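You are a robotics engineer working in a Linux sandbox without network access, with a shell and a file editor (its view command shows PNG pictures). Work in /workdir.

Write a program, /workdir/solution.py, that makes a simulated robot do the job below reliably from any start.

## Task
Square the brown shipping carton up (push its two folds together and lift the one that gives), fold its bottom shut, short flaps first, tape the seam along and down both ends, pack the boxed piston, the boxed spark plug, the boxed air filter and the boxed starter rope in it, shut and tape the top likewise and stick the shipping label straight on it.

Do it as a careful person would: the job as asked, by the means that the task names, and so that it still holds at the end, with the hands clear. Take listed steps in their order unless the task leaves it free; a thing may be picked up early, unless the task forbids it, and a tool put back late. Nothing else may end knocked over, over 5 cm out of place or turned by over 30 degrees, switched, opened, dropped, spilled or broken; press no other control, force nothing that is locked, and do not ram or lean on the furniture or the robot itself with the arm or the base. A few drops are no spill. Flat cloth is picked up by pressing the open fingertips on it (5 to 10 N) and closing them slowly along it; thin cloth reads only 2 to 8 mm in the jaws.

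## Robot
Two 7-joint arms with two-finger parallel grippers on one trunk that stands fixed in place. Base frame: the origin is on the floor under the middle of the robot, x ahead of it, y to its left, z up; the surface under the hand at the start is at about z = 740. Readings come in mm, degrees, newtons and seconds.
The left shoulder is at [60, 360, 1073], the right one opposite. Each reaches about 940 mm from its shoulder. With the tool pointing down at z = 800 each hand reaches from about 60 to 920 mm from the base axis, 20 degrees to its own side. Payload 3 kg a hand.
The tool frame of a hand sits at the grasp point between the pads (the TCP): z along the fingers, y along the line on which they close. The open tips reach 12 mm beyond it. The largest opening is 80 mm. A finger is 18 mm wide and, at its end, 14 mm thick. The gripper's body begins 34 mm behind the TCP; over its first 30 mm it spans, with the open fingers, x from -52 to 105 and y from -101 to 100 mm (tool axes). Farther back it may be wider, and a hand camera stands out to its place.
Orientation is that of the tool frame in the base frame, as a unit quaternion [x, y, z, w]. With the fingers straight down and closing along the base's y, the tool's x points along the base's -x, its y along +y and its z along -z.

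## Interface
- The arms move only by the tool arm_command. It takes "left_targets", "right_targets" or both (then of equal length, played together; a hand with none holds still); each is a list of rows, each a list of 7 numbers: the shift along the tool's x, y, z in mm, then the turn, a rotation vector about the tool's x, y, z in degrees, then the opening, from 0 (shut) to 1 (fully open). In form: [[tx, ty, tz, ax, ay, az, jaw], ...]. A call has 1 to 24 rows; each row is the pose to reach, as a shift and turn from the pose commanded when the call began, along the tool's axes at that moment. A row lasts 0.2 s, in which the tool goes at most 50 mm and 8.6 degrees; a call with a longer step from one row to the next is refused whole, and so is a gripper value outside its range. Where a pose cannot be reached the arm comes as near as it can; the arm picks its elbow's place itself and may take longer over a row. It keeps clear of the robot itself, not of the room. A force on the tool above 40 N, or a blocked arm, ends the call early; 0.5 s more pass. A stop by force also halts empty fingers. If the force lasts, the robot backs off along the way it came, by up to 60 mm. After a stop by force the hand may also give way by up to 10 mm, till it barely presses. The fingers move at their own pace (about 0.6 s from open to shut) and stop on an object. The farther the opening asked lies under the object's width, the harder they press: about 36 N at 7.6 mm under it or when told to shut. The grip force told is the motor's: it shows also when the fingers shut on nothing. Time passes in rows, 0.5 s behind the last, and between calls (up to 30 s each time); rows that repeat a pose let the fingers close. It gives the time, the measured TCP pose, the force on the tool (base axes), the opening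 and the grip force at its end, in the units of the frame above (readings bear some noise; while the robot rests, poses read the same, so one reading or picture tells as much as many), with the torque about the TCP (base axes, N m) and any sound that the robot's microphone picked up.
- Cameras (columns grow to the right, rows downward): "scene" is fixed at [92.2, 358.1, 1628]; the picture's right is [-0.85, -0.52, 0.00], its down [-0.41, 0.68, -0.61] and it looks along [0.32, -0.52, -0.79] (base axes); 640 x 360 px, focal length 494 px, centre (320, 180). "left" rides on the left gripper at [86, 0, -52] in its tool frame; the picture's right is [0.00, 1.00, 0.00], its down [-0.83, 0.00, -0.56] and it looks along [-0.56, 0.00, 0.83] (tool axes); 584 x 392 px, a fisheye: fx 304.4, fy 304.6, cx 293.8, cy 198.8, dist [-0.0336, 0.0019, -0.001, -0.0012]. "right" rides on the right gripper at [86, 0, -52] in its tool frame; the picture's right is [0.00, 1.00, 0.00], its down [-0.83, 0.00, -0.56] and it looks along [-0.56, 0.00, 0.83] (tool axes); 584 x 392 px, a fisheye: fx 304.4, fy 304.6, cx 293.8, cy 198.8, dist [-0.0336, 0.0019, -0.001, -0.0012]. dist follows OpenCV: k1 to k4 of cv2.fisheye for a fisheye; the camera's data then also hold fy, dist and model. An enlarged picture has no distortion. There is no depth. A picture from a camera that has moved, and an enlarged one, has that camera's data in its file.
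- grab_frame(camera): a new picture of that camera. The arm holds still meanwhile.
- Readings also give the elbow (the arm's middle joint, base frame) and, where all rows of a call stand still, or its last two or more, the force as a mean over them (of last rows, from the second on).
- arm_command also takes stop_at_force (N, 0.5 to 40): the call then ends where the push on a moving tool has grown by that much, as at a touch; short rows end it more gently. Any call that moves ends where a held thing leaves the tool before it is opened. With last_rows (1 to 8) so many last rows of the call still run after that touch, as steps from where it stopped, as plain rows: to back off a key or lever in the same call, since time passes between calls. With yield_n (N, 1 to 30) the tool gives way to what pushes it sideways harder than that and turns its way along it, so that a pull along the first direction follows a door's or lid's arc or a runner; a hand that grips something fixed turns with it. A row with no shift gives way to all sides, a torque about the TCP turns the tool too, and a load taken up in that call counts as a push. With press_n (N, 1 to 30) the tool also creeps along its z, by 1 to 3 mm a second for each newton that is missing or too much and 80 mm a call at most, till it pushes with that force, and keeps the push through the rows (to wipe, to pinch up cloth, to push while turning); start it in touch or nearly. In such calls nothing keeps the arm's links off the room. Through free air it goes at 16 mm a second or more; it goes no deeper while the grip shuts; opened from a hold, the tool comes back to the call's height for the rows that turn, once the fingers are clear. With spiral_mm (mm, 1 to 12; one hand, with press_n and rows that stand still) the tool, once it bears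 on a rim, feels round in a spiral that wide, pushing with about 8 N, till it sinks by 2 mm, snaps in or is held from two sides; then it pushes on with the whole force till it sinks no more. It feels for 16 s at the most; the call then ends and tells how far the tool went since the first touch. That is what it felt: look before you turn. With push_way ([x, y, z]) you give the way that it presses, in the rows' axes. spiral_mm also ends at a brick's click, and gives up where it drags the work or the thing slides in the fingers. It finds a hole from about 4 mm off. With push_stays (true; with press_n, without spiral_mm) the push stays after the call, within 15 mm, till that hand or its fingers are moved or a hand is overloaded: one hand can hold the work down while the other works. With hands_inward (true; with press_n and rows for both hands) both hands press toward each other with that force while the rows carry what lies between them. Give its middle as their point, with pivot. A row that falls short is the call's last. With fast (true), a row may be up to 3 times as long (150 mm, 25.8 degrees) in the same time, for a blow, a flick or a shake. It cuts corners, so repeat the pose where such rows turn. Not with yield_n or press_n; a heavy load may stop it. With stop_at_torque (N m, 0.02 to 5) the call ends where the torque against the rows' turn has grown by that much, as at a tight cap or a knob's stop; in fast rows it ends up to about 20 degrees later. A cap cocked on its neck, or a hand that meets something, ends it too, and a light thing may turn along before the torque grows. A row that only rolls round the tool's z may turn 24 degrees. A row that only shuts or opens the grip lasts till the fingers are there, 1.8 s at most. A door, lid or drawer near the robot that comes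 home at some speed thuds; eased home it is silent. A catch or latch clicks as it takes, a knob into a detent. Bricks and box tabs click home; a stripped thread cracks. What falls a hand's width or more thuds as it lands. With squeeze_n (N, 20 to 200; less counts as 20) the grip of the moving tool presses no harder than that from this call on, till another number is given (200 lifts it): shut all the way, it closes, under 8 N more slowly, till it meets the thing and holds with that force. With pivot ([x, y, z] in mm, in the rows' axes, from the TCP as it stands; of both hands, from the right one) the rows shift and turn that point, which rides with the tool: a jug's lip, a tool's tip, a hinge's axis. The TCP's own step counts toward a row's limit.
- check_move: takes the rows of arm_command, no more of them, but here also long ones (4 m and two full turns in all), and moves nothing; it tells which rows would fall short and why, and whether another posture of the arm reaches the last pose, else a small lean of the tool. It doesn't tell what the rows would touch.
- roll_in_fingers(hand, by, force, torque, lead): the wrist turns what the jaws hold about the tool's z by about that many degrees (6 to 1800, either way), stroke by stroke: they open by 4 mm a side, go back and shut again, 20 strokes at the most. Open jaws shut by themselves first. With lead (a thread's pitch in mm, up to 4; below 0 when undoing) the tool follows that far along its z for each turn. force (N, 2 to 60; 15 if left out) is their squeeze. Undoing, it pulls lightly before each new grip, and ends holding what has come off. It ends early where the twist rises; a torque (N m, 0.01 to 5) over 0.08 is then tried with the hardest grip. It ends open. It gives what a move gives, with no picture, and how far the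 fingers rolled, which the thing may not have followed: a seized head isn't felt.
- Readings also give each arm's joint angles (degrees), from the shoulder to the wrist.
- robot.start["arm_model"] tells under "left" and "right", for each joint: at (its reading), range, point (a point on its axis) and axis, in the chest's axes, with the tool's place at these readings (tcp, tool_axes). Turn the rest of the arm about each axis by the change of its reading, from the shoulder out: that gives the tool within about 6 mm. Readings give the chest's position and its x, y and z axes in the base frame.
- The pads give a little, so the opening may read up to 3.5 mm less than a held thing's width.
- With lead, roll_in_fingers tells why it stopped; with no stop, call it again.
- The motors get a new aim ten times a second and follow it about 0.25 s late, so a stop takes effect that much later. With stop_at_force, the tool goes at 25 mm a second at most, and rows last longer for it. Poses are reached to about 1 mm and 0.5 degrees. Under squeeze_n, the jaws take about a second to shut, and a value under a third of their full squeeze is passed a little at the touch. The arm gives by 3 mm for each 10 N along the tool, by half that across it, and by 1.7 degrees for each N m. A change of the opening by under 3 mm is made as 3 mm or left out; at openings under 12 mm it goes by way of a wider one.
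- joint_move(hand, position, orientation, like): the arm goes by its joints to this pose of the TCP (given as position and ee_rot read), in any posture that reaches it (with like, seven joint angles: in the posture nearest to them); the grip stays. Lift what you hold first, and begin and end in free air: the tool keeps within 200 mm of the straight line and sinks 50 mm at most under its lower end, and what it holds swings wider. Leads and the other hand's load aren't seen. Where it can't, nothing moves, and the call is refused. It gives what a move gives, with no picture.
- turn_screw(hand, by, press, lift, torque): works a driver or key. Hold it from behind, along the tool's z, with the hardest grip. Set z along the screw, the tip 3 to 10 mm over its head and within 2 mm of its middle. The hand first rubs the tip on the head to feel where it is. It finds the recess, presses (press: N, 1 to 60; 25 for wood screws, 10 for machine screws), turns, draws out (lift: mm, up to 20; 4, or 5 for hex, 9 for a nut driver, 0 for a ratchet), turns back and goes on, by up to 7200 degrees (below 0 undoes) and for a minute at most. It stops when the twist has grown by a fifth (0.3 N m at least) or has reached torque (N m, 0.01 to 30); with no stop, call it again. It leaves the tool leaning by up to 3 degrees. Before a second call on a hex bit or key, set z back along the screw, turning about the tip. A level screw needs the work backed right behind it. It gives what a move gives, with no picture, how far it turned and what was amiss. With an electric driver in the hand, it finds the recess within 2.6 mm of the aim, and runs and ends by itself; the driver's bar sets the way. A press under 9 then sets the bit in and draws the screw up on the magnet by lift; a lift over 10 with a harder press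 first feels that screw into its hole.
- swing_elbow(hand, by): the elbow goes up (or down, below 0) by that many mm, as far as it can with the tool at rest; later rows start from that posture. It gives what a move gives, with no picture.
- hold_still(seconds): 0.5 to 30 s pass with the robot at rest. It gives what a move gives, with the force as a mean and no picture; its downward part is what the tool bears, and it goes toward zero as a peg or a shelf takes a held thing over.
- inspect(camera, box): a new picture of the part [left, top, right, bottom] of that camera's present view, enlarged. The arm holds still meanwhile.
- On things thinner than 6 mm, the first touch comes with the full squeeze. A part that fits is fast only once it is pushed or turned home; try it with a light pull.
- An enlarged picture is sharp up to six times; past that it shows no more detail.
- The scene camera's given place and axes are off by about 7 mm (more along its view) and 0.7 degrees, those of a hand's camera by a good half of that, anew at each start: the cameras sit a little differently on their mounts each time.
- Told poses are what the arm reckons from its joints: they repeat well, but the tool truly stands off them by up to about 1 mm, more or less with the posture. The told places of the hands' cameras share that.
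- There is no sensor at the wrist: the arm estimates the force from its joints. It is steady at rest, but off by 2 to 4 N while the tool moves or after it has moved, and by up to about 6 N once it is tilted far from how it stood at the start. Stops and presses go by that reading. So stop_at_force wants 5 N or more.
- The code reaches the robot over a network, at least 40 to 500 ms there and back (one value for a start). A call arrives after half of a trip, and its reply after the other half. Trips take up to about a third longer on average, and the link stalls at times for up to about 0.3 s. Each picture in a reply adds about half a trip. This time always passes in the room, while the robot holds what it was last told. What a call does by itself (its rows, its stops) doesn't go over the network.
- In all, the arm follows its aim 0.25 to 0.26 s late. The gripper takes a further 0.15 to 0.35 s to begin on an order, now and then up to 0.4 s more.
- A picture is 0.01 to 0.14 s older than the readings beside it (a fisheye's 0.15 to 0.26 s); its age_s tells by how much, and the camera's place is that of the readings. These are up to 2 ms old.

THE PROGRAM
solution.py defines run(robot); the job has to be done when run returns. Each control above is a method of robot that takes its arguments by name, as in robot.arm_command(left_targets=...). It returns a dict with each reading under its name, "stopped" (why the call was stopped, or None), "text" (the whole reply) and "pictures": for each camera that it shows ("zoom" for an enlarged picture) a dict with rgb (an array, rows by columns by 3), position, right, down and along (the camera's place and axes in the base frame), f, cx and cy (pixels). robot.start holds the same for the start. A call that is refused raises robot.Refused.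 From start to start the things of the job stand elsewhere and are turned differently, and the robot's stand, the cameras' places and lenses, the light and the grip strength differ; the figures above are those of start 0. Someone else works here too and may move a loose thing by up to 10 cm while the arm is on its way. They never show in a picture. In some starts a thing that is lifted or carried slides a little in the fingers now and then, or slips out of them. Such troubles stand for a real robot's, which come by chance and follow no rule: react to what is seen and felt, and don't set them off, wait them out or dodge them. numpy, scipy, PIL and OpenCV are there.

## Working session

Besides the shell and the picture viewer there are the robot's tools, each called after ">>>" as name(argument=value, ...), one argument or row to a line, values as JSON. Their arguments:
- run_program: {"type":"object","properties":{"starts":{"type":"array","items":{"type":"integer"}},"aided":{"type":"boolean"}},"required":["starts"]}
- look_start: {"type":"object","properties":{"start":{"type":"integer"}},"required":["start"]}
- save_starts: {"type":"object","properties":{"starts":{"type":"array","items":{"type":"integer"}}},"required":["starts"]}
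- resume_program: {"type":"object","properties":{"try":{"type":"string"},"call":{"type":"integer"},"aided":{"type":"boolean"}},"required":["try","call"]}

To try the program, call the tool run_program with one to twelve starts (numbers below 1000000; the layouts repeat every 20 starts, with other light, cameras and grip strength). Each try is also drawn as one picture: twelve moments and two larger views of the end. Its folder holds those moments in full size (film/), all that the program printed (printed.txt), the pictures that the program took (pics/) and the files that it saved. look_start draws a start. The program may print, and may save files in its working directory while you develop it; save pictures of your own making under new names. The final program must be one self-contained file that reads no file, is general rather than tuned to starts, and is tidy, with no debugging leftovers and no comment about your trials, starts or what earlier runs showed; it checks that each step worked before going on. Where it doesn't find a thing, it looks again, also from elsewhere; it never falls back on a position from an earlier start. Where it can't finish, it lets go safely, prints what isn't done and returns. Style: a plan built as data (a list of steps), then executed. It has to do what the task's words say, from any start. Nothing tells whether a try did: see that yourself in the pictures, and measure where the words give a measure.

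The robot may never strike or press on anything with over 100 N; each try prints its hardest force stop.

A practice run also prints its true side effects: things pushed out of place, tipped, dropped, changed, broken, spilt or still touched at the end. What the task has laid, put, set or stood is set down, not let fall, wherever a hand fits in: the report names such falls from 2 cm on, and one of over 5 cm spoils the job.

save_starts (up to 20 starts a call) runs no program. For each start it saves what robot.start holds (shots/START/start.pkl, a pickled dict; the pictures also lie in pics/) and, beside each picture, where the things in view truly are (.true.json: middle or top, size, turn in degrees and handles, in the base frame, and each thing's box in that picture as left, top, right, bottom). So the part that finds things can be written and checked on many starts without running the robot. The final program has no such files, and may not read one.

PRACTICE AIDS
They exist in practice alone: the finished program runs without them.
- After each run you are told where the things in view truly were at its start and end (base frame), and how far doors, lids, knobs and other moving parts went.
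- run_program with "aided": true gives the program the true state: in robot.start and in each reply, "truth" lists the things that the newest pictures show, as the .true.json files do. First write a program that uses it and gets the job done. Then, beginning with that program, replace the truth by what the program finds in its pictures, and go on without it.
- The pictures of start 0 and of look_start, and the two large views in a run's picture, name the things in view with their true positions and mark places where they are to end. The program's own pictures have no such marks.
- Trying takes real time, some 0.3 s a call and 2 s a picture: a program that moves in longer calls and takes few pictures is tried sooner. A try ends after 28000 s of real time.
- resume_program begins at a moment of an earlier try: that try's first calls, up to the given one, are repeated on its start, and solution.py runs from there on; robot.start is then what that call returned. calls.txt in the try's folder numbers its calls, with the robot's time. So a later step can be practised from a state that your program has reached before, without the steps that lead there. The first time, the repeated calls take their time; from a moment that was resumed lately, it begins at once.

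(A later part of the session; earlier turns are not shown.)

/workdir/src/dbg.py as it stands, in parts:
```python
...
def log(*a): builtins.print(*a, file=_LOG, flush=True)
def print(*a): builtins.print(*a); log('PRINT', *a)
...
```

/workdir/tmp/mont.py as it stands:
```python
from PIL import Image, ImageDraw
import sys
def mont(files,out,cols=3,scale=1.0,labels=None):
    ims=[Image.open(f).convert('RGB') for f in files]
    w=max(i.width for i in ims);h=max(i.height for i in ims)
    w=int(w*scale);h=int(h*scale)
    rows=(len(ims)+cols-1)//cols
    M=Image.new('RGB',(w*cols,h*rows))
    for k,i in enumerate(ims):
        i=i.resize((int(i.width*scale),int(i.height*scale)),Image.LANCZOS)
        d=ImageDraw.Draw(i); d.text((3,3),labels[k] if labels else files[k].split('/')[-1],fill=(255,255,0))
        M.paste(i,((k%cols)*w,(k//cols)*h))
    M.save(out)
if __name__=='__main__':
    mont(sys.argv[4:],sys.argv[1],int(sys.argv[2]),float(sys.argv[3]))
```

```bash
cd /workdir && awk '/^== 18/,0' runs/089_start603/log.txt | cut -c1-230 | sed 's/| q[lr] \[[^]]*\]//g; s/| l z859 d[^|]*//' | grep -v 'ready+22 *$' | grep -v 'grasp+[39]\|grasp+1[024]\|put_back+[789]\|put_back+1'| head -110
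```

```text
== 18 tape the top [906s] #415 real 1223
   v42 carton .18,.95/.24,1.00 [ 493.8 -191.6] 238.2  skew 1 [96. 79. 45. 42.] | bt=44 ft=44 lt=88 lw=89 rt=88 1s
   v43 gun .74,1.00/.74,1.00/.38,1.00 [ 509.4 -474. ] 0.9 err [-0.1  0.1] -1.1 1s
   jm right [-130.   51.  136.  126.  -40.   70. -164.]
   v44 gun .60,1.00/.60,1.00/.39,1.00 [ 509.7 -476.5] 1.2 err [ 0.2 -2.3] -0.8 1s
  . #431 grasp+16 | r z1270 d[-0.8 -1.2  0. ] F[ 1.3 -1.7 -5.2] w21.8 g35 T[-17.  40. -18.] 
   MOVED red tape gun [ 546. -456.  769.] [545.0, -457.0, 1251.0] 1.0 1
   gun in hand (array([ 36.7,  17.6, -18.9]), 1.0, 1) False
   jm right [-40.  43.  92.  93.  21.  94. -92.]
  . #434 hold_shut+4 | r z963 d[-0.3  0.9 -0.5] F[ 0.4 -0.3 -7. ] w21.8 g35 T[-11.  42.  -6.] 
  . #435 ready+22 | l z1006 d[ 1.2 -0.2 -0.4] F[-1.5  1.2  0.6] w79.9 | r z963 d[-0.5  0.3 -0.2] F[ 0.   0.5 -7.5] w21.8 g35 T[ -7.  36. -16.] 
  . #436 hold_shut+7 | l z948 d[2.2 0.2 0.8] F[-1.6 -0.3  1.8] w79.9 | r z963 d[-0.4  0.2 -0.2] F[ 0.4  0.3 -7.2] w21.8 g35 T[ 1. 43.  1.] 
  . #438 hold_shut+9 | l z860 d[ 0.2 -1.1  4.1] F[-2.3 -0.7 10.5] w15.9 | r z963 d[-0.4  0.2 -0.2] F[ 0.5  0.  -7.1] w21.8 g35 T[-3. 43.  3.] 
  . #439 hold_shut+12 | r z964 d[-0.7  0.3  0. ] F[ 0.4  0.  -7. ] w21.8 g35 T[-5. 41.  3.] 
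   MOVED red tape gun [ 545. -457. 1251.] [591.0, -6.0, 927.0] 152.0 91
   gun in hand (array([ 36.5,  17.1, -19.3]), 152.0, 91) [('front bottom flap', [-3.0, 51.0]), ('left wall', [-122.0, 4.0])]
  . #441 roll_tape+6 | r z975 d[ 0.1  0.2 -0.2] F[ 0.6 -1.5 -6. ] w21.8 g35 T[-4. 35.  4.] 
  . #442 bear+7 | r z976 d[-0.4 -0.2  0.6] F[ 0.5 -0.9 -5.4] w21.8 g34 T[ 0. 24. -3.] 
  . #443 bear+7 | r z976 d[-0.5  0.6  0.6] F[ 0.7 -1.4 -5.8] w21.8 g34 T[ 2. 33. -4.] 
  . #444 bear+7 | r z976 d[-0.5  0.7  0. ] F[ 0.8 -2.6 -6.3] w21.8 g35 T[  5.  42. -12.] 
  . #445 bear+7 | r z976 d[-0.7  0.5  0.5] F[ 0.8 -2.1 -6.6] w21.8 g35 T[ 10.  41. -12.] 
  . #446 bear+7 | r z976 d[-0.3  0.6  0.7] F[ 2.  -0.2 -8.2] w21.8 g35 T[ 43.  29. -15.] 
  . #447 bear+7 | r z976 d[0.2 1.1 0.7] F[ 2.  -0.1 -8. ] w21.8 g35 T[ 46.  31. -20.] 
  . #448 bear+7 | r z975 d[ 0.1  0.5 -0.2] F[ 2.9  0.6 -8.5] w21.8 g35 T[ 60.  29. -16.] 
  . #450 roll_tape+11 | r z1043 d[-0.2 -0.4  0.4] F[ 0.3 -1.1 -6.8] w21.8 g35 T[ -9.  49. -10.] 
   @ ['tape', 'g', 'roll_tape', 'require']
PRINT Trying to tape the top: the tape does not take on the carton.
  . #451 feel_for_loss+3 | r z1043 d[-0.3 -0.2  0.4] F[ 0.2 -1.  -6.9] w21.8 g35 T[ -9.  50. -12.] 
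  . #452 back_off+4 | l z860 d[ 1.8 -1.1  3. ] F[ 0.2 -2.6  8.2] w35.9 | r z1043 d[ 0.1 -0.5  0.2] F[ 0.  -1.2 -6.2] w21.8 g34 T[-8. 31.  0.] 
  . #453 back_off+5 | l z1000 d[-0.2 -0.2  0. ] F[-0.7  0.   1.2] w36.3 | r z1043 d[ 0.3 -0.3  0.6] F[ 0.5  0.8 -4.3] w21.8 g35 T[ 10.  22. -14.] 
  . #454 withdraw+1 | r z1043 d[ 0.3 -0.4  0.7] F[ 1.   0.1 -4.6] w21.8 g35 T[15. 28. -9.] 
  . #455 back_off+4 | r z1052 d[ 0.  -0.2 -0.1] F[ 1.9 -1.7 -7. ] w21.8 g34 T[ 4. 46. -1.] 
  . #456 back_off+5 | r z1072 d[-0.4 -0.1 -0.1] F[-0.8 -1.4 -6.7] w21.8 g35 T[ 13.  25. -19.] 
  . #457 ready+22 | r z1073 d[-0.1  0.   0.3] F[ 1.4 -0.5 -5.7] w21.8 g35 T[-1. 40. -4.] 
  . #458 put_back+5 | r z1270 d[-0.2  0.4 -0.2] F[ 1.  -1.  -7.6] w21.8 g35 T[ 15.  49. -12.] 
  . #459 ready+22 | r z1271 d[-0.6  1.   0.8] F[ 0.6 -0.6 -4.6] w21.8 g34 T[-25.  44.  -2.] 
   jm right [  8.   2.   9.  93.   8. 112.  18.]
   v45 shut_carton .13,.97 [ 498.8 -195.9] 240.2  skew -1 [96. 79. 45. 42.] | bt=53 ft=53 lt=88 lw=89 rt=88 0s
   v45 taped 0.33
   @ ['check_taped', 'require']
PRINT Trying to tape the top: the seam is not taped.
   v46 carton .17,.95/.25,1.00 [ 499.7 -195. ] 239.6  skew 1 [80. 79. 54. 52.] | bt=53 ft=53 lt=88 lw=89 rt=88 1s
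   MOVED red tape gun [591.  -6. 927.] [548.0, -456.0, 769.0] 1.0 0
   v47 gun .74,1.00/.74,1.00/.38,1.00 [ 511.4 -473.3] 0.4 err [0.2 0.3] -0.6 0s
   jm right [-131.   51.  136.  126.  -39.   69. -164.]
   v48 gun .59,1.00/.59,1.00/.39,1.00 [ 511.9 -475.5] 0.3 err [ 0.7 -1.9] -0.7 0s
   STOP #485 stopped in row 4 (right hand): the held thing left the tool; the commanded pose is now the measured one
  . #485 grasp+16 | r z865 d[0. 0. 0.] F[-0.4 -2.5 -1.9] w0.0 g28 T[-11.  11. -23.] 
   @ ['tape', 'g', 'take_gun', 'grasp', 'go', 'move', 'move']
PRINT Trying to tape the top: stopped in row 4 (right hand): the held thing left the tool; the commanded pose is now the measured one.
  . #486 feel_for_loss+3 | r z865 d[0.  0.7 0.2] F[-0.2 -2.1 -1. ] w0.0 g28 T[ -4.  13. -22.] 
  . #487 back_off+4 | r z875 d[-0.4 -0.   0.2] F[ 0.9 -0.4 -1. ] w20.0 
  . #488 back_off+5 | r z1001 d[-0.5  0.2  0.8] F[ 0.5 -1.9 -1.7] w20.0 
  . #489 withdraw+1 
   jm right [-26. -28.   2. 138.   1.  70. -24.]
   v49 shut_carton .14,.97 [ 498.9 -196. ] 240.0  skew -1 [80. 79. 54. 52.] | bt=53 ft=53 lt=88 lw=89 rt=88 0s
   v49 taped 0.33
   @ ['check_taped', 'require']
PRINT Trying to tape the top: the seam is not taped.
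   MOVED red tape gun [ 548. -456.  769.] [536.0, -469.0, 769.0] 1.0 0
   v50 gun .74,1.00/.74,1.00/.38,1.00 [ 498.8 -486.9] 0.2 err [-0.4 -0.4] -0.8 0s
   jm right [  59.  -62.  -46.  125.  -50.   79. -158.]
   v51 gun .61,1.00/.61,1.00/.40,1.00 [ 499.2 -489. ] 0.2 err [ 0.  -2.5] -0.8 0s
  . #508 grasp+16 | r z1270 d[0.3 0.5 0.4] F[ 0.  -0.6 -6.2] w21.8 g35 T[-37.  28.  -8.] 
   MOVED red tape gun [ 536. -469.  769.] [536.0, -469.0, 1270.0] 0.0 0
   gun in hand (array([37. , 17.1, -0.2]), 0.0, 0) False
  . #510 put_back+5 | r z1270 d[0.  0.2 0.3] F[-0.3 -0.6 -6.4] w21.8 g35 T[-38.  24.  -3.] 
  . #511 ready+22 | r z1270 d[ 0.4 -0.6  0.2] F[-1.2 -0.3 -6.3] w21.8 g35 T[-42.  -1.   9.] 
   jm right [ 26.   2.  -9.  92.   9. 112.  17.]
   v52 carton .17,.95/.25,1.00 [ 499.9 -195.3] 239.8  skew 1 [79. 80. 53. 52.] | bt=53 ft=53 lt=88 lw=89 rt=88 1s
   MOVED red tape gun [ 536. -469. 1270.] [549.0, -455.0, 769.0] 0.0 0
   v53 gun .74,1.00/.74,1.00/.38,1.00 [ 512.2 -472.6] -0.1 err [ 0.3 -0.7] -0.1 1s
   jm right [-131.   50.  136.  126.  -39.   69. -164.]
   v54 gun .59,1.00/.59,1.00/.39,1.00 [ 512.6 -475.1] -0.2 err [ 0.7 -3.2] -0.2 1s
  . #533 grasp+16 | r z1271 d[-0.5 -0.2  0.8] F[-0.9  0.  -4.5] w21.8 g35 T[-27.  35.  -4.] 
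   MOVED red tape gun [ 549. -455.  769.] [549.0, -455.0, 1269.0] 0.0 1
   gun in hand (array([37.3, 17.8, -1.8]), 0.0, 1) False
   jm right [-39.  43.  92.  91.  21.  96. -93.]
   > #536 heard: thud
   STOP #536 stopped in row 6 (right hand): the held thing left the tool; the commanded pose is now the measured one
  . #536 hold_shut+4 | r z1179 d[0. 0. 0.] F[ 0.9 -2.  -3.1] w0.0 g27 T[26. 53. -8.] 
   @ ['tape', 'g', 'hold_shut', 'go', 'move', 'move']
PRINT Trying to tape the top: stopped in row 6 (right hand): the held thing left the tool; the commanded pose is now the measured one.
  . #537 feel_for_loss+3 | r z1180 d[-0.3  0.1  0.2] F[ 0.5 -2.5 -3.1] w0.0 g26 T[ 22.  48. -17.] 
   jm right [-30. -28.   6. 138.   3.  70. -26.]
   MOVED red tape gun [ 549. -455. 1269.] [471.0, 191.0, 769.0] -110.0 0
   v55 shut_carton .14,.97 [ 498.3 -195.8] 240.0  skew 1 [79. 80. 53. 52.] | bt=53 ft=53 lt=88 lw=89 rt=88 0s
   v55 taped 0.33
   @ ['check_taped', 'require']
PRINT Trying to tape the top: the seam is not taped.
   v56 gun .05,1.00/.71,1.00/.36,1.00 [466.8 234.2] -110.4 err [-1.   2.6] -0.4 1s
   v56 gun .05,1.00/.71,1.00/.36,1.00 [466.8 234. ] -110.4 err [-1.   2.4] -0.4 1s
   @ ['tape', 'return_gun', 'g', 'take_gun', 'ready']
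PRINT Trying to tape the top: the right arm has no posture for this.
   v57 shut_carton .14,.97 [ 498.8 -195.6] 240.0  skew 0 [79. 80. 53. 52.] | bt=53 ft=53 lt=88 lw=89 rt=88 0s
   v57 taped 0.25
   @ ['check_taped', 'require']
PRINT Trying to tape the top: the seam is not taped.
PRINT GAVE UP tape the top
```

```bash
cd /workdir && awk '/^== 11/,0' runs/089_start613/log.txt | cut -c1-200 | sed 's/| q[lr] \[[^]]*\]//g' | grep -v 'ready+22 *$' | grep -v ' carton \.' | head -90
```

```text
== 11 pack the spark plug [512s] #250 real 724
   v27 box spark plug .50,.83 [626.2 140.7] 65.1 err [ 1.2 -1.3] 0.1 0s
   v27 box air filter .60,.84 [640.7 286.9] 43.7 err [ 0.7 -2.1] -0.3 0s
   v27 box starter rope .63,.88 [502.4 121.3] 19.8 err [ 0.4 -0.7] 0.8 0s
  . #255 ready+22 | l z1130 d[ 1.1  0.1 -0.5] F[ 1.4 -1.4  0.9] w0.0 g30 T[19.  8.  9.] 
  . #256 draw_clear+14 | l z798 d[ 0.5 -0.5  0.1] F[ 1.6 -1.5 -0.5] w0.0 g29 T[13. 21. -1.] 
  . #257 draw_clear+15 | l z778 d[0. 0. 0.] F[ 0.3 -0.5  0.5] w0.0 g30 T[ 9. -7.  2.] 
  . #258 draw_clear+17 | l z778 d[-0.5  0.6  2. ] F[2.2 1.8 6.5] w0.0 g30 T[19. 18.  7.] 
  . #259 draw_clear+18 | l z801 d[-0.1  0.2  0. ] F[-0.3 -0.9 -1.2] w0.0 g30 T[ 3. -2. -1.] 
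  . #260 lift+1 | l z1130 d[-0.6  0.7 -0.2] F[ 1.3 -1.9 -1.1] w0.0 g30 T[18. 13. 12.] 
   MOVED boxed spark plug [625. 142. 753.] [612.0, 121.0, 753.0] -116.0 0
   v28 box spark plug .37,.66 [612.5 115.1] 63.9 err [ 0.5 -5.9] -0.1 0s
   v28 box spark plug .18,.61/.44,.81 [612.8 118.3] 64.5 err [ 0.8 -2.7] 0.5 0s
   v28 box air filter .58,.90 [639.6 287. ] 43.9 err [-0.4 -2. ] -0.1 0s
   v28 box starter rope .55,.88 [503.  121.1] 19.1 err [ 1.  -0.9] 0.1 0s
   @ ['pack', 'best_grip', 'require']
PRINT Trying to pack the spark plug: there is no room for the hand.
   @ ['check_packed', 'require']
PRINT Trying to pack the spark plug: the spark plug is not in the carton.
   v31 box spark plug .50,.86 [613.9 119.5] 64.3 err [ 1.9 -1.5] 0.3 0s
   v31 box air filter .59,.87 [640.4 286.9] 43.7 err [ 0.4 -2.1] -0.3 0s
   v31 box starter rope .60,.93 [502.6 121.1] 19.3 err [ 0.6 -0.9] 0.3 0s
  . #276 ready+22 | l z1130 d[-0.7  0.2  0.3] F[1.1 1.1 1.3] w0.0 g30 T[-18.  20.   9.] 
  . #277 draw_clear+14 | l z799 d[-0.5  0.1  0.5] F[ 2.7 -0.9 -0.4] w0.0 g29 T[10. 27.  3.] 
  . #278 draw_clear+15 | l z778 d[0. 0. 0.] F[ 0.7  0.5 -0.1] w0.0 g30 T[-2. 12.  9.] 
  . #279 draw_clear+17 | l z778 d[ 0.8 -0.3  1.9] F[0.5 0.  4.5] w0.0 g29 T[ 2.  6. 14.] 
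  . #280 draw_clear+18 | l z801 d[ 0.2  0.7 -0.2] F[ 0.9 -0.9 -0.7] w0.0 g29 T[-1. 11. 10.] 
  . #281 lift+1 | l z1130 d[0.9 1.3 0.5] F[ 1.  -0.1 -0.7] w0.0 g30 T[-6.  9. 12.] 
   MOVED boxed spark plug [612. 121. 753.] [605.0, 106.0, 753.0] -116.0 0
   v32 box spark plug .49,.82 [606.1 104.4] 64.0 err [ 1.1 -1.6] 0.0 0s
   v32 box air filter .59,.86 [640.4 287.1] 43.8 err [ 0.4 -1.9] -0.2 0s
   v32 box starter rope .62,.91 [502.7 121.3] 18.6 err [ 0.7 -0.7] -0.4 0s
  . #286 grasp+3 | l z839 d[0.8 0.7 0. ] F[ 0.3  1.3 -0.4] w47.7 
   v33 box spark plug .63,.93 [605.3 105.1] 64.1 err [ 0.3 -0.9] 0.1 0s
  . #289 grasp+9 | l z804 d[-0.1 -0.2 -0.1] F[0.6 1.2 0.4] w47.7 
  . #290 grasp+10 | l z768 d[-0.  -0.4 -0.5] F[ 0.8 -0.7  0.6] w47.7 
  . #291 grasp+12 | l z769 d[-0.  -0.5  0.4] F[ 0.3 -0.2 -0.1] w25.3 g38 T[-5.  8.  9.] 
  . #292 grasp+14 | l z804 d[-0.8 -0.6  0.2] F[ 1.4  0.5 -1.3] w25.3 g38 T[-16.  11.  -1.] 
  . #293 grasp+16 | l z1130 d[-0.5  0.3  0.2] F[ 2.  -0.6 -1. ] w25.3 g38 T[-1. 25. 10.] 
  . #294 ready+22 | l z1061 d[-0.2 -0.1  0.6] F[-0.5  0.1 -0.6] w25.3 g38 T[-9. -7. 10.] 
  . #295 pack+14 | l z948 d[0.1 0.1 0.5] F[ 0.1 -1.2  0.7] w25.3 g38 T[1. 0. 8.] 
  . #296 pack+16 | l z882 d[-0.2  0.1 -0.6] F[ 0.6 -0.8 -0.4] w25.3 g38 T[-8.  9.  6.] 
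  . #297 pack+17 | l z808 d[-0.3 -0.3  0.8] F[-0.5 -1.   0.3] w25.3 g38 T[  4. -12.  -1.] 
  . #298 pack+18 | l z776 d[-1.  -0.6  0.6] F[ 0.8 -0.6  0.1] w25.3 g38 T[1. 9. 9.] 
  . #299 pack+20 | l z776 d[-0.9 -0.6  0.6] F[ 0.9 -0.7  0.6] w44.3 
  . #300 pack+23 | l z805 d[-0.2  0.1  0.4] F[ 0.1 -1.  -1.3] w44.3 
  . #301 pack+24 | l z1060 d[0.2 0.5 0.1] F[ 0.9  0.2 -1.3] w44.3 
  . #302 lift+1 
   MOVED boxed spark plug [605. 106. 753.] [544.0, -208.0, 757.0] 147.0 0
== 12 pack the air filter [618s] #306 real 845
   v35 box air filter .62,.89 [641.1 287.5] 46.4 err [ 1.1 -1.5] 2.4 0s
   v35 box starter rope .46,.71 [504.  121.6] 16.4 err [ 2.  -0.4] -2.6 0s
   jm left [ 72.   4. -66. 108.   4.  71.  51.]
  . #313 grasp+3 | l z843 d[-0.7  0.   0.1] F[-0.7 -0.3  1.1] w76.0 
   v36 box air filter .63,.97 [640.4 288.5] 43.9 err [ 0.4 -0.5] -0.1 0s
  . #316 grasp+9 | l z807 d[ 0.9 -0.2 -0.8] F[ 0.1 -0.2  1.3] w76.0 
  . #317 grasp+10 | l z772 d[ 0.8 -0.4 -0.5] F[ 0.2 -1.3  3.1] w76.0 
  . #318 grasp+12 | l z772 d[ 1.   0.3 -0.4] F[-0.2 -1.5  1.1] w56.6 g38 T[16. -4. 29.] 
  . #319 grasp+14 | l z807 d[ 0.5 -0.5 -0.1] F[ 0.4  0.1 -0.2] w56.6 g38 T[ 0.  0. 10.] 
  . #320 grasp+16 | l z1130 d[ 0.5  0.3 -0.3] F[ 0.7 -0.8 -0.6] w56.6 g38 T[ 8. 10. 18.] 
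   > #321 heard: thud
   STOP #321 stopped in row 10 (left hand): the held thing left the tool; the commanded pose is now the measured one
  . #321 ready+22 | l z1077 d[0. 0. 0.] F[-0.1  0.4  0.2] w0.0 g30 T[ 0. -7.  0.] 
   @ ['pack', 'ready', 'go', 'move', 'move']
PRINT Trying to pack the air filter: stopped in row 10 (left hand): the held thing left the tool; the commanded pose is now the measured one.
  . #322 feel_for_loss+3 | l z1077 d[ 0.1 -0.1  0.2] F[ 0.  -0.6 -1.1] w0.0 g30 T[  6. -13.  12.] 
  . #323 back_off+4 | l z1087 d[-0.2 -0.5  0.6] F[-1.3 -0.3  0.4] w19.9 
  . #324 back_off+5 | l z1107 d[-0.2  0.3  0.1] F[ 0.8 -0.9  0.4] w19.9 
  . #325 withdraw+1 
   jm left [-16. -36.  21. 142.  13.  72.  -3.]
   MOVED boxed air filter [640. 289. 757.] [589.0, -38.0, 757.0] 153.0 0
   @ ['check_packed', 'require']
PRINT Trying to pack the air filter: the air filter is not in the carton.
   v39 box air filter .17,.54 NONE  0s
   v39 box air filter .41,.95/.47,.85/.61,.75 [588.8 -39.6] -27.1 err [-0.2 -1.6] -0.1 0s
   v39 box starter rope .52,.77 [501.2 120.5] 16.4 err [-0.8 -1.5] -2.6 0s
  . #339 ready+22 | l z1130 d[ 0.1  0.2 -0.1] F[0.4 0.1 1.6] w0.0 g29 T[-14.   3.  14.] 
   STOP #340 stopped in row 11 (left hand): the force on the tool passed its limit at 40 N (the readings are from after the stop); the commanded pose is now the measured one
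  . #340 draw_clear+14 | l z894 d[0. 0. 0.] F[-0.2  1.3  1. ] w0.0 g0 T[-27.  16.   1.] 
   @ ['pack', 'draw_clear', 'go', 'move', 'move']
PRINT Trying to pack the air filter: stopped in row 11 (left hand): the force on the tool passed its limit at 40 N (the readings are from after the stop); the commanded pose is now the measured one.
  . #341 back_off+4 | l z905 d[0.5 0.1 0.9] F[-0.8 -0.3 -0.1] w19.9 
  . #342 back_off+5 | l z1001 d[ 0.1 -0.5  0.6] F[ 0.3 -0.2 -0.8] w19.9 
  . #343 withdraw+1 
   @ ['check_packed', 'require']
PRINT Trying to pack the air filter: the air filter is not in the carton.
   v42 box air filter .61,.79 [589.5 -39.6] -27.2 err [ 0.5 -1.6] -0.2 0s
   v42 box starter rope .53,.85 [502.4 121.1] 16.8 err [ 0.4 -0.9] -2.2 0s
  . #356 ready+22 | l z1130 d[-1.8 -0.8 -0.1] F[ 0.3 -0.2  0.2] w0.0 g27 T[-2.  7.  9.] 
   STOP #357 stopped in row 11 (left hand): the force on the tool passed its limit at 40 N (the readings are from after the stop); the commanded pose is now the measured one
```

```bash
cd /workdir && awk '/^== 11/,/^== 12/' runs/089_start612/log.txt | cut -c1-200 | sed 's/| q[lr] \[[^]]*\]//g' | grep -v 'ready+22 *$' | grep -v ' carton \.' | head -70; echo; awk '/^== 21/,/^== 22/' runs/089_start606/log.txt | cut -c1-200 | head -14
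```

```text
== 11 pack the spark plug [546s] #259 real 779
   v28 box spark plug .53,.81 [426.9 104.7] -74.6 err [1.9 0.7] -0.6 0s
   v28 box starter rope .56,.78 [505.1 104.6] 10.2 err [-0.9  0.6] 0.2 0s
   v28 box air filter .62,.97 [625.9 197.7] 6.2 err [-1.1  0.7] 0.2 0s
   jm left [-12. -27.  41. 130.  19.  72.  19.]
  . #265 ready+22 | l z1130 d[ 0.6 -0.   0.2] F[ 0.6 -2.4  0.8] w0.0 g24 T[24. 13. 12.] 
  . #266 draw_clear+14 | l z798 d[-0.5  0.2 -0.4] F[-0.8 -0.9  1.6] w0.0 g24 T[ 42. -23.  -7.] 
  . #267 draw_clear+15 | l z779 d[0. 0. 0.] F[-1.4 -0.7  1.7] w0.0 g24 T[ 10. -24.   2.] 
  . #268 draw_clear+17 | l z779 d[0.5 0.  2.1] F[-2.6 -4.2  7. ] w0.0 g24 T[ 36. -11.  -6.] 
  . #269 draw_clear+18 | l z801 d[ 0.1  1.2 -0.2] F[-1.3 -0.8 -0.3] w0.0 g24 T[12. -5. -5.] 
  . #270 lift+1 | l z1130 d[-0.3  0.2 -0.3] F[-1.4 -1.3  0.8] w0.0 g24 T[28. -3. -7.] 
   v29 box spark plug .54,.72 [429.5 111.2] -74.8 err [1.5 1.2] -0.8 0s
   v29 box starter rope .54,.77 [504.9 104.9] 9.8 err [-1.1  0.9] -0.2 0s
   v29 box air filter .61,.93 [625.4 197.8] 6.4 err [-1.6  0.8] 0.4 0s
   @ ['pack', 'best_grip', 'require']
PRINT Trying to pack the spark plug: there is no room for the hand.
   @ ['check_packed', 'require']
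PRINT Trying to pack the spark plug: the spark plug is not in the carton.
   v32 box spark plug .53,.78 [429.8 111.5] -74.5 err [1.8 1.5] -0.5 0s
   v32 box starter rope .56,.82 [505.8 104.8] 9.8 err [-0.2  0.8] -0.2 0s
   v32 box air filter .62,.96 [625.6 197.7] 6.3 err [-1.4  0.7] 0.3 0s
  . #286 ready+22 | l z1130 d[-0.8  0.1  0.2] F[-0.7 -1.9  0.3] w0.0 g24 T[ 25.  -4. -15.] 
  . #287 draw_clear+14 | l z798 d[-0.6 -0.4 -0.2] F[-0.2 -1.3  2.2] w0.0 g23 T[23. 17. -7.] 
   STOP #288 stopped in row 1 (left hand): the force on the tool passed its limit at 40 N (the readings are from after the stop); the commanded pose is now the measured one
  . #288 draw_clear+15 | l z779 d[0. 0. 0.] F[-0.4 -0.9  2. ] w0.0 g0 T[28.  1. 10.] 
   @ ['pack', 'draw_clear', 'go', 'move', 'move']
PRINT Trying to pack the spark plug: stopped in row 1 (left hand): the force on the tool passed its limit at 40 N (the readings are from after the stop); the commanded pose is now the measured one.
  . #289 back_off+4 | l z788 d[ 0.1  0.  -0.1] F[-0.8 -1.6  0.4] w20.0 
  . #290 back_off+5 | l z1000 d[ 0.3 -0.4  0. ] F[ 0.2 -0.5 -0.6] w20.0 
  . #291 withdraw+1 
   @ ['check_packed', 'require']
PRINT Trying to pack the spark plug: the spark plug is not in the carton.
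   v35 box spark plug .51,.80 [430.9 114.2] -74.7 err [1.9 0.2] -0.7 0s
   v35 box starter rope .56,.83 [505.5 104.7] 10.4 err [-0.5  0.7] 0.4 0s
   v35 box air filter .61,.96 [625.9 197.8] 6.7 err [-1.1  0.8] 0.7 0s
  . #304 ready+22 | l z1130 d[ 0.2 -0.1  0.4] F[-0.6 -1.1  1.4] w0.0 g22 T[  6. -11.  11.] 
  . #305 draw_clear+14 | l z798 d[ 1.   0.4 -0.7] F[-0.7 -1.   2. ] w0.0 g23 T[ -2. -23.  -3.] 
  . #306 draw_clear+15 | l z779 d[0. 0. 0.] F[-1.1 -1.4  3.2] w0.0 g22 T[ 26. -19.  -2.] 
  . #307 draw_clear+17 | l z778 d[ 0.1 -1.   1.8] F[-1.8 -4.3  7. ] w0.0 g22 T[46. -3. -6.] 
  . #308 draw_clear+18 | l z801 d[ 0.1 -0.1 -0.4] F[-0.8  0.2  1. ] w0.0 g23 T[ 11. -14.  18.] 
  . #309 lift+1 | l z1130 d[-0.2 -1.2 -0.2] F[ 0.1 -2.1  0.4] w0.0 g23 T[30.  0.  1.] 
   MOVED boxed spark plug [429. 114. 753.] [437.0, 127.0, 753.0] 105.0 0
   v36 box spark plug .52,.81 [438.8 128.3] -75.1 err [1.8 1.3] -0.1 0s
   v36 box starter rope .54,.77 [505.3 105.5] 8.9 err [-0.7  1.5] -1.1 0s
   v36 box air filter .62,.94 [625.9 198.3] 6.0 err [-1.1  1.3] -0.0 0s
  . #314 grasp+3 | l z838 d[ 0.8 -0.1 -0.6] F[-0.7 -0.8  2. ] w48.4 
   v37 box spark plug .59,.90 [436.4 127. ] -74.6 err [-0.6 -0. ] 0.4 0s
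  . #317 grasp+9 | l z804 d[-0.2  0.2  0.2] F[-0.7 -0.8  1.7] w48.4 
  . #318 grasp+10 | l z769 d[-0.1  0.4  0.2] F[-0.6 -1.9  0.4] w48.4 
  . #319 grasp+12 | l z769 d[-0.1  0.4  0.2] F[-0.6 -1.9  0.6] w25.2 g31 T[ 37. -12. -22.] 
  . #320 grasp+14 | l z804 d[-0.9  0.5  0.2] F[-0.5 -2.3 -0.3] w25.2 g31 T[ 37. -14.   9.] 
  . #321 grasp+16 | l z1131 d[-1.4 -0.3  1. ] F[ 0.2 -2.2  0.6] w25.2 g31 T[46. -5. -7.] 
  . #322 ready+22 | l z1059 d[-0.9 -0.6 -0.9] F[-1.4 -0.2  0.4] w25.2 g32 T[15. -1.  3.] 
  . #323 pack+14 | l z947 d[-0.9 -0.1 -0.1] F[-0.8 -0.2  1.8] w25.2 g31 T[ 15. -20.   8.] 
  . #324 pack+16 | l z882 d[ 0.6  0.1 -0.6] F[-1.3 -0.1  2.6] w25.2 g31 T[  7. -10.   6.] 
  . #325 pack+17 | l z807 d[ 0.5  0.5 -0.4] F[-1.  -1.1  2. ] w25.2 g31 T[ 17. -18.  19.] 
  . #326 pack+18 | l z774 d[ 0.4  0.1 -0.7] F[-0.1 -0.9  2.1] w25.2 g31 T[ 6.  0. -9.] 
  . #327 pack+20 | l z774 d[ 0.4  0.1 -0.6] F[ 0.  -0.9  2.7] w44.4 
  . #328 pack+23 | l z805 d[0.3 0.7 0. ] F[ 0.4 -1.  -0.4] w44.4 
  . #329 pack+24 | l z1060 d[-0.1  0.2 -0.2] F[ 1.  -1.   1.9] w44.4 
  . #330 lift+1 
   jm left [  2. -33.   6. 142.   4.  71.   6.]
   MOVED boxed spark plug [437. 127. 753.] [547.0, -207.0, 757.0] 147.0 0
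== 12 pack the air filter [687s] #335 real 931

== 21 press the label down [1129s] #527 real 1524
   v51 label .73,.96 [ 460.  -173.3] 326.1 err [-1.   0.7] 0.1 0s
  . #528 ready+22 | qr [-2,-28,20,137,10,71,-43]
  . #529 press_label+5 | r z871 d[-0.3  0.3  0.5] F[1.1 0.5 3.2] w24.1 | qr [-3,0,26,155,0,26,-34]
  . #530 press_label+6 | r z858 d[0. 0. 0.] F[1.5 0.9 1.3] w24.1 | qr [-3,3,25,154,-2,23,-32]
  . #531 press_label+7 | r z870 d[-1.  -0.3 -0.8] F[ 1.9 -0.1 -1.4] w24.1 | qr [-3,0,26,155,0,25,-34]
  . #532 press_label+5 | r z871 d[-0.7  0.5 -0.3] F[-1.6 -2.5  0.9] w24.1 | qr [-2,5,26,149,-4,27,-28]
   STOP #533 stopped in row 1 (right hand): the force on the tool passed its limit at 40 N (the readings are from after the stop); the commanded pose is now the measured one
  . #533 press_label+6 | r z857 d[0. 0. 0.] F[ 0.1 -0.3  2.3] w24.4 | qr [-1,7,25,149,-7,25,-26]
   @ ['press_label', 'go', 'move', 'move']
PRINT Trying to press the label down: stopped in row 1 (right hand): the force on the tool passed its limit at 40 N (the readings are from after the stop); the commanded pose is now the measured one.
  . #534 back_off+4 | r z867 d[-0.2 -0.1 -0.3] F[ 0.9 -1.1 -0.5] w44.1 | qr [-2,5,26,149,-5,27,-28]
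  . #535 back_off+5 | r z1000 d[-0.5  0.2  0.4] F[-0.2 -1.5  0.4] w44.1 | qr [0,-14,25,144,8,49,-37]
  . #536 withdraw+1 | qr [1,-22,21,132,9,70,-38]
```

```bash
cd /workdir && cat > tmp/slips.py <<'EOF'
import re, glob
n = 0
for d in sorted(glob.glob('runs/0[5-9]*')):
    try: L = open(d + '/log.txt').read().split('\n')
    except: continue
    if not L[0].startswith('== 0'): continue
    n += 1; step = ''
    for i, l in enumerate(L):
        if l.startswith('=='): step = l.split()[1]
        if 'STOP' in l and 'left the tool' in l and step not in ('3', '4', '14', '15'):
            where = re.search(r'#\d+ (\S+) \|(.*?z\d+)', L[i + 1])
            mv = [x.split('MOVED')[1] for x in L[i:i + 40] if 'MOVED' in x][:1]
            print(d[5:], step, l.split('(')[0].split('stopped in')[-1], where and where[1], where and where[2], mv)
        m = re.search(r'gun in hand \(array\(\[(.*?)\]\), (\S+), (\S+)\) False', l)
        if m:
            v = [float(x) for x in m[1].split(',')]
            if abs(v[2]) > 5 or abs(v[0] - 37) > 7 or abs(v[1] - 17) > 5: print('   SLID', d[5:], step, v, m[2], m[3])
print(n, 'runs')
EOF
python3 tmp/slips.py
```

```text
061_start218 7  row 16  put_back+6  r z898 [' red tape gun [ 418. -367. 1138.] [555.0, -686.0, 767.0] -14.0 176']
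061_start319 13  row 7  crease_flap+5  r z810 []
068_start413 10  row 6  grasp+14  l z942 []
068_start413 12  row 3  grasp+14  l z863 [' boxed air filter [640. 289. 757.] [650.0, 281.0, 757.0] -130.0 0']
068_start418 10  row 1  grasp+14  l z830 [' boxed piston [510.  48. 768.] [514.0, 61.0, 768.0] 42.0 0']
076_start504 12  row 14  grasp+16  l z1130 [' boxed air filter [636. 242. 757.] [623.0, 243.0, 757.0] 172.0 0']
076_start507 12  row 5  grasp+14  l z804 []
076_start509 7  row 20  put_back+7  r z811 [' red tape gun [ 409. -373. 1138.] [603.0, -540.0, 769.0] 0.0 0']
076_start514 11  row 5  grasp+14  l z803 []
   SLID 089_start600 18 [45.3, 16.2, -0.5] 64.0 90
   SLID 089_start603 18 [36.7, 17.6, -18.9] 1.0 1
089_start603 18  row 4  grasp+16  r z865 [' red tape gun [ 548. -456.  769.] [536.0, -469.0, 769.0] 1.0 0']
089_start603 18  row 6  hold_shut+4  r z1179 [' red tape gun [ 549. -455. 1269.] [471.0, 191.0, 769.0] -110.0 0']
089_start613 12  row 10  ready+22  l z1077 [' boxed air filter [640. 289. 757.] [589.0, -38.0, 757.0] 153.0 0']
089_start616 7  row 5  grasp+14  r z804 [' red tape gun [ 489. -512.  769.] [500.0, -518.0, 1270.0] 2.0 0']
089_start616 13  row 10  grasp+16  l z1012 [' boxed starter rope [482. 113. 755.] [407.0, 155.0, 755.0] 66.0 180']
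41 runs
```

```bash
cd /workdir && python3 tmp/mont.py tmp/a.png 2 1.0 runs/089_start603/take_gun44.png runs/089_start603/take_gun51.png runs/089_start603/hold_shut44.png runs/089_start618/hold_shut19.png
```

```text
(no output)
```

View /workdir/tmp/a.png

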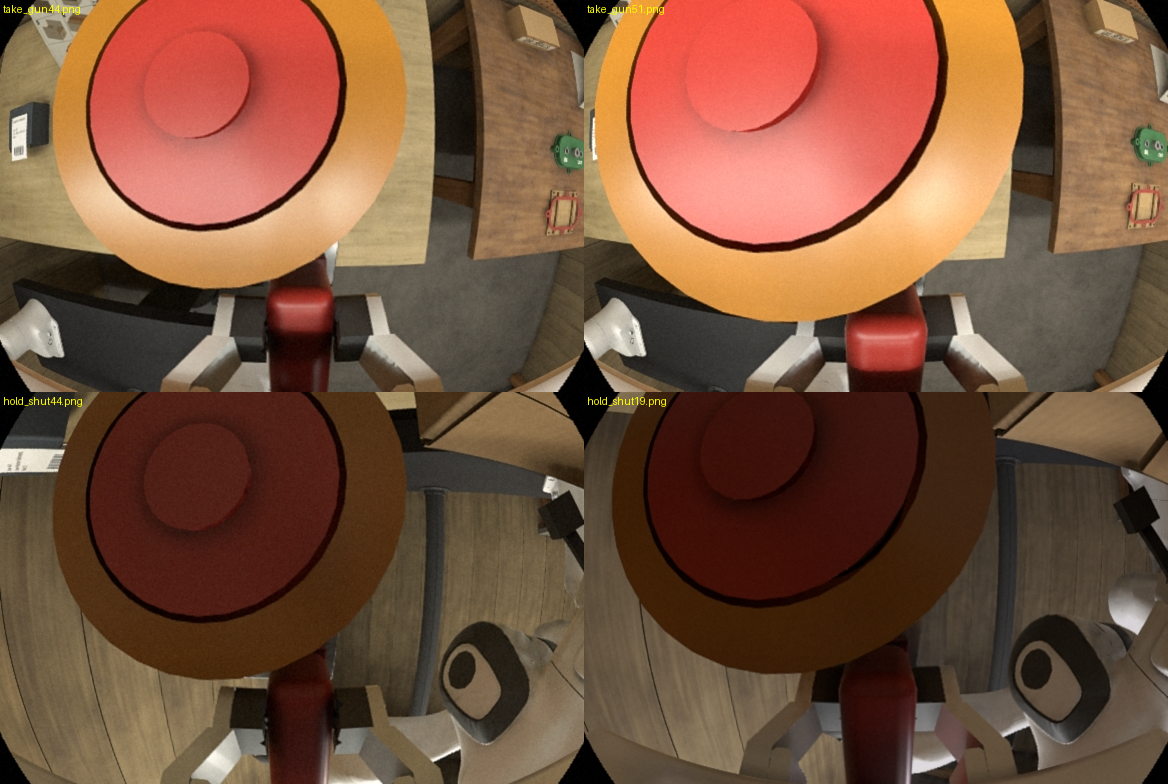

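```bash
cd /workdir && tail -32 runs/089_start618/log.txt | cut -c1-260 | sed 's/ F\[[^]]*\]//g; s/ T\[[^]]*\]//g; s/ d\[[^]]*\]//g' | head -26; for s in 602 605; do echo; grep -B4 -A5 -m1 REFUSED runs/089_start$s/log.txt | cut -c1-260 | sed 's/ F\[[^]]*\]//g; s/ T\[[^]]*\]//g; s/ d\[[^]]*\]//g'; done; grep -h 'hold_shut+7' runs/089*/log.txt | sed 's/.*| ql/ql/' | tr '\n' ' '
```

```text
  . #259 grasp+10 | r z769 w45.9 | qr [88,-64,-122,130,-113,30,-129]
  . #260 grasp+12 | r z769 w21.9 g39 | qr [88,-64,-122,130,-113,30,-129]
  . #261 grasp+14 | r z804 w21.9 g39 | qr [85,-59,-118,133,-107,30,-132]
  . #262 grasp+16 | r z1270 w21.9 g39 | qr [61,-51,-55,116,-46,72,-165]
   MOVED red tape gun [ 597. -507.  769.] [598.0, -508.0, 1269.0] -1.0 0
   gun in hand (array([38.7, 17.6, -0.9]), -1.0, 0) False
   jm right [-32.  38.  80.  83.  25. 104. -98.]
  . #265 hold_shut+4 | r z1047 w21.9 g39 | qr [-7,68,59,47,5,115,-110]
  . #266 ready+22 | l z1091 w79.8 | r z1047 w21.9 g39 | ql [46,-2,17,125,18,35,-35]
  . #267 hold_shut+7 | l z1030 w79.8 | r z1047 w21.9 g38 | ql [43,32,13,87,10,41,-39]
  . #269 hold_shut+9 | l z963 w15.6 | r z1048 w21.9 g39 | ql [44,36,12,91,12,31,-42]
   @ ['tape', 'g', 'hold_shut', 'require']
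PRINT Trying to tape the bottom: the long flaps are jammed.
  . #270 feel_for_loss+3 | l z963 w15.6 | r z1048 w21.9 g39 | qr [-7,68,58,46,5,115,-110]
  . #271 back_off+4 | l z965 w36.0 | r z1047 w21.9 g39 | ql [44,36,12,90,11,33,-42]
  . #272 back_off+5 | l z1000 w36.3 | r z1047 w21.9 g40 | ql [43,34,12,89,11,38,-40]
   > #273 left hand out of reach, approached as far as the arm can: row 3 (row 3: the arm would meet the other arm; short by 16.0 mm and 0.0 degrees)
  . #273 withdraw+1 | l z1044 w36.3 | r z1047 w21.9 g39 | ql [42,30,13,88,11,42,-39]
PRINT A hand is hindered: out of reach.
  . #274 feel_for_loss+3 | l z1044 w36.3 | r z1047 w21.9 g38 | qr [-7,68,58,46,5,115,-110]
   > #275 left hand out of reach, approached as far as the arm can: row 4 (row 4: the arm would meet the other arm; short by 3.0 mm and 0.0 degrees)
  . #275 back_off+4 | l z1046 w56.1 | r z1048 w21.9 g39 | ql [42,29,13,89,11,42,-39]
PRINT A hand is hindered: out of reach.
  . #276 feel_for_loss+3 | l z1046 w56.1 | r z1048 w21.9 g39 | qr [-7,68,58,46,5,115,-110]
   > #277 right hand out of reach, approached as far as the arm can: row 4 (row 4: the arm would meet the other arm; short by 8.0 mm and 0.0 degrees)
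  . #277 back_off+4 | l z1046 w56.1 | r z1048 w21.9 g39 | qr [-7,68,58,46,5,115,-110]

   MOVED red tape gun [ 444. -506.  769.] [494.0, -530.0, 1270.0] 1.0 0
   gun in hand (array([37. , 17.3, -0.1]), 1.0, 0) False
   jm right [-51.  40. 105. 106.  24. 102. -99.]
  . #156 hold_shut+4 | r z1047 w22.0 g34 | qr [-23,57,70,86,4,103,-114]
   REFUSED joint_move it found no way there; nothing moved
   jm left [  9. -33.   0. 142.   0.  71.   9.]
   REFUSED joint_move it found no way there; nothing moved
   @ ['tape', 'g', 'hold_shut', 'ready', 'detour', 'require']
PRINT Trying to tape the bottom: the left arm finds no way there.
  . #158 feel_for_loss+3 | r z1047 w22.0 g34 | qr [-23,57,70,86,4,102,-114]

  . #139 ready+22 | qr [-23,-7,38,101,11,110,16]
   v17 carton .23,.95/.31,1.00 [ 460.7 -197.1] 251.3 err [-0.8  0.9] 0.3 skew -2 [ 81. 115.  43.  41.] |  -109 90 bb=44 fb=42 lb=88 lw=89 rb=88 1s
  . #142 ready+22 | qr [-33,-5,19,112,-5,101,-14]
   v18 gun .74,1.00/.74,1.00/.38,1.00 [ 456.6 -474.7] 1.6 err [-0.9 -0.5] -0.4 1s
   REFUSED joint_move it found no way there; nothing moved
   jm right [ -4. -28. -14. 116.  -7.  91. -16.]
   jm right [-116.   69.  136.  127.  -55.   85. -155.]
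  . #147 ready+22 | qr [-116,69,136,127,-55,85,-155]
  . #148 grasp+3 | r z839 w46.0 | qr [-121,78,76,155,-115,52,-140]
   v19 gun .71,1.00/.71,1.00/.42,1.00 [ 457.1 -476.4] 1.5 err [-0.4 -2.2] -0.5 1s
ql [35,26,26,100,-2,33,-22] ql [22,38,40,102,-21,27,-17] ql [46,23,15,102,0,31,-15] ql [38,32,24,103,-4,24,-22] ql [35,28,25,96,-1,35,-24] ql [42,33,16,99,11,29,-45] ql [33,27,28,99,-7,33,-15] ql [23,37,38,102,-19,27,-18] ql [37,28,23,96,0,36,-28] ql [43,33,16,98,12,30,-46] ql [28,30,31,95,-2,38,-32] ql [43,33,13,97,16,32,-53] ql [42,27,14,95,10,38,-39] ql [42,33,14,98,15,31,-50] ql [38,27,19,96,8,37,-38] ql [48,24,10,99,7,33,-25] ql [22,38,39,101,-20,28,-20] ql [37,27,20,96,6,37,-35] ql [43,33,13,97,17,32,-53] ql [33,27,26,97,3,37,-36] ql [39,29,18,93,8,39,-39] ql [43,32,13,87,10,41,-39] ql [38,27,19,95,7,38,-38] ql [44,33,12,97,19,33,-56] 
```

```bash
cd /workdir && awk '/^== 7/,/^== 8/' runs/089_start602/log.txt | grep -A4 'hold_shut+4' | cut -c1-260 | sed 's/ F\[[^]]*\]//g; s/ T\[[^]]*\]//g; s/ d\[[^]]*\]//g' | tail -5; grep -c 'jm left' runs/089*/log.txt | tr '\n' ' '; grep -h -A1 'hold_shut+4' runs/089*/log.txt | grep -v hold_shut | grep -v '^--' | sed 's/.*| ql/ql/' | tr '\n' ' '; grep -B3 'hold_shut+4' runs/089_start602/log.txt | grep -v 'gun in hand\|MOVED' | cut -c1-60 | head -3; sed -n 150,160p runs/089_start602/calls.txt | cut -c1-250; V=1 A=0 B=8 python3 dev/mock.py 2 | tail -12
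```

```text
  . #194 hold_shut+4 | r z1048 w22.0 g34 | qr [-24,59,72,86,2,102,-112]
   jm left [ 52.  -2.  22. 127.   0.  30.   0.]
  . #196 hold_shut+7 | l z1030 w79.4 | r z1048 w22.0 g34 | ql [46,23,15,102,0,31,-15]
  . #198 hold_shut+9 | l z944 w15.0 | r z1048 w22.0 g34 | ql [47,31,14,105,-1,21,-15]
  . #199 hold_shut+12 | l z943 w15.0 | r z1048 w22.0 g34 | ql [47,31,14,105,-1,20,-15]
runs/089_start600/log.txt:14 runs/089_start602/log.txt:17 runs/089_start603/log.txt:18 runs/089_start605/log.txt:20 runs/089_start606/log.txt:17 runs/089_start609/log.txt:15 runs/089_start612/log.txt:13 runs/089_start613/log.txt:12 runs/089_start616/log.txt:21 runs/089_start617/log.txt:15 runs/089_start618/log.txt:2 runs/089_start619/log.txt:19 ql [38,-6,33,130,13,31,-18]    jm left [ -2.   0.  72. 137.  18.  19. -31.]    REFUSED joint_move it found no way there; nothing moved    jm left [ 52.  -2.  22. 127.   0.  30.   0.] ql [39,2,34,136,9,18,-17] ql [37,-4,32,128,13,32,-21] ql [43,0,23,137,25,22,-45] ql [35,-3,36,127,8,30,-11]    jm left [  3.   1.  67. 137.  16.  20. -29.] ql [38,-5,30,128,15,32,-25] ql [44,0,22,136,26,23,-47] ql [25,-8,39,130,24,35,-38] ql [44,-1,19,137,30,25,-55] ql [46,-6,18,130,20,34,-36] ql [44,-1,20,137,29,24,-52] ql [41,-7,24,131,22,34,-37]    jm left [ 53.  -3.  17. 128.   7.  30. -11.]    jm left [ -2.   1.  71. 137.  19.  20. -34.] ql [40,-6,25,130,20,34,-33] ql [44,-1,19,137,30,25,-55] ql [32,-9,32,131,25,35,-40] ql [40,-6,23,130,21,35,-38] ql [46,-2,17,125,18,35,-35] ql [40,-7,24,130,21,34,-37] ql [45,-2,17,137,32,26,-59]    jm right [-51.  40. 105. 106.  24. 102. -99.]
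  . #156 hold_shut+4 | r z1047 d[ 0.1  0.2 -0.4] F[-1.2 -0.4
--
150 322.6 s arm_command
151 324.9 s arm_command
152 326.6 s arm_command
153 331.2 s arm_command
154 331.4 s grab_frame
155 335.2 s joint_move
156 338.8 s arm_command
157 340.9 s joint_move
158 342.6 s arm_command
159 344.5 s arm_command
160 345.6 s arm_command
firshobot[l16 r14 a300 f215 r:gunB4130 j0]
secshobot[l16 r32 a206 f188 r:feeder161 j0]
firlonbot[l16 r20 a265 f250 r:gunB3234 j0]
seclonbot[l16 r25 a300 f202 r:gunB3229 j0]
    jm right [-135.   61.  135.  127.  -43.   76. -172.]
    jm right [ -50.   37.  100.  102.   26.  101. -100.]
       6: mast=15 other=22 sing=20 other=17 mast=15 other=6 q0=[ 57.  -4.  15. 128.   7.  31. -11.]
    jm left [ 57.  -4.  15. 128.   7.  31. -11.]
    jm left [-13. -35.  18. 142.  11.  72.  -1.]
    jm right [ 18.  -6.  -0. 102.   9. 110.  19.]
tapbot[l16 r11 a8 f101 l:feeder200 j5]
2 e230 t393 c154 cpu12
```

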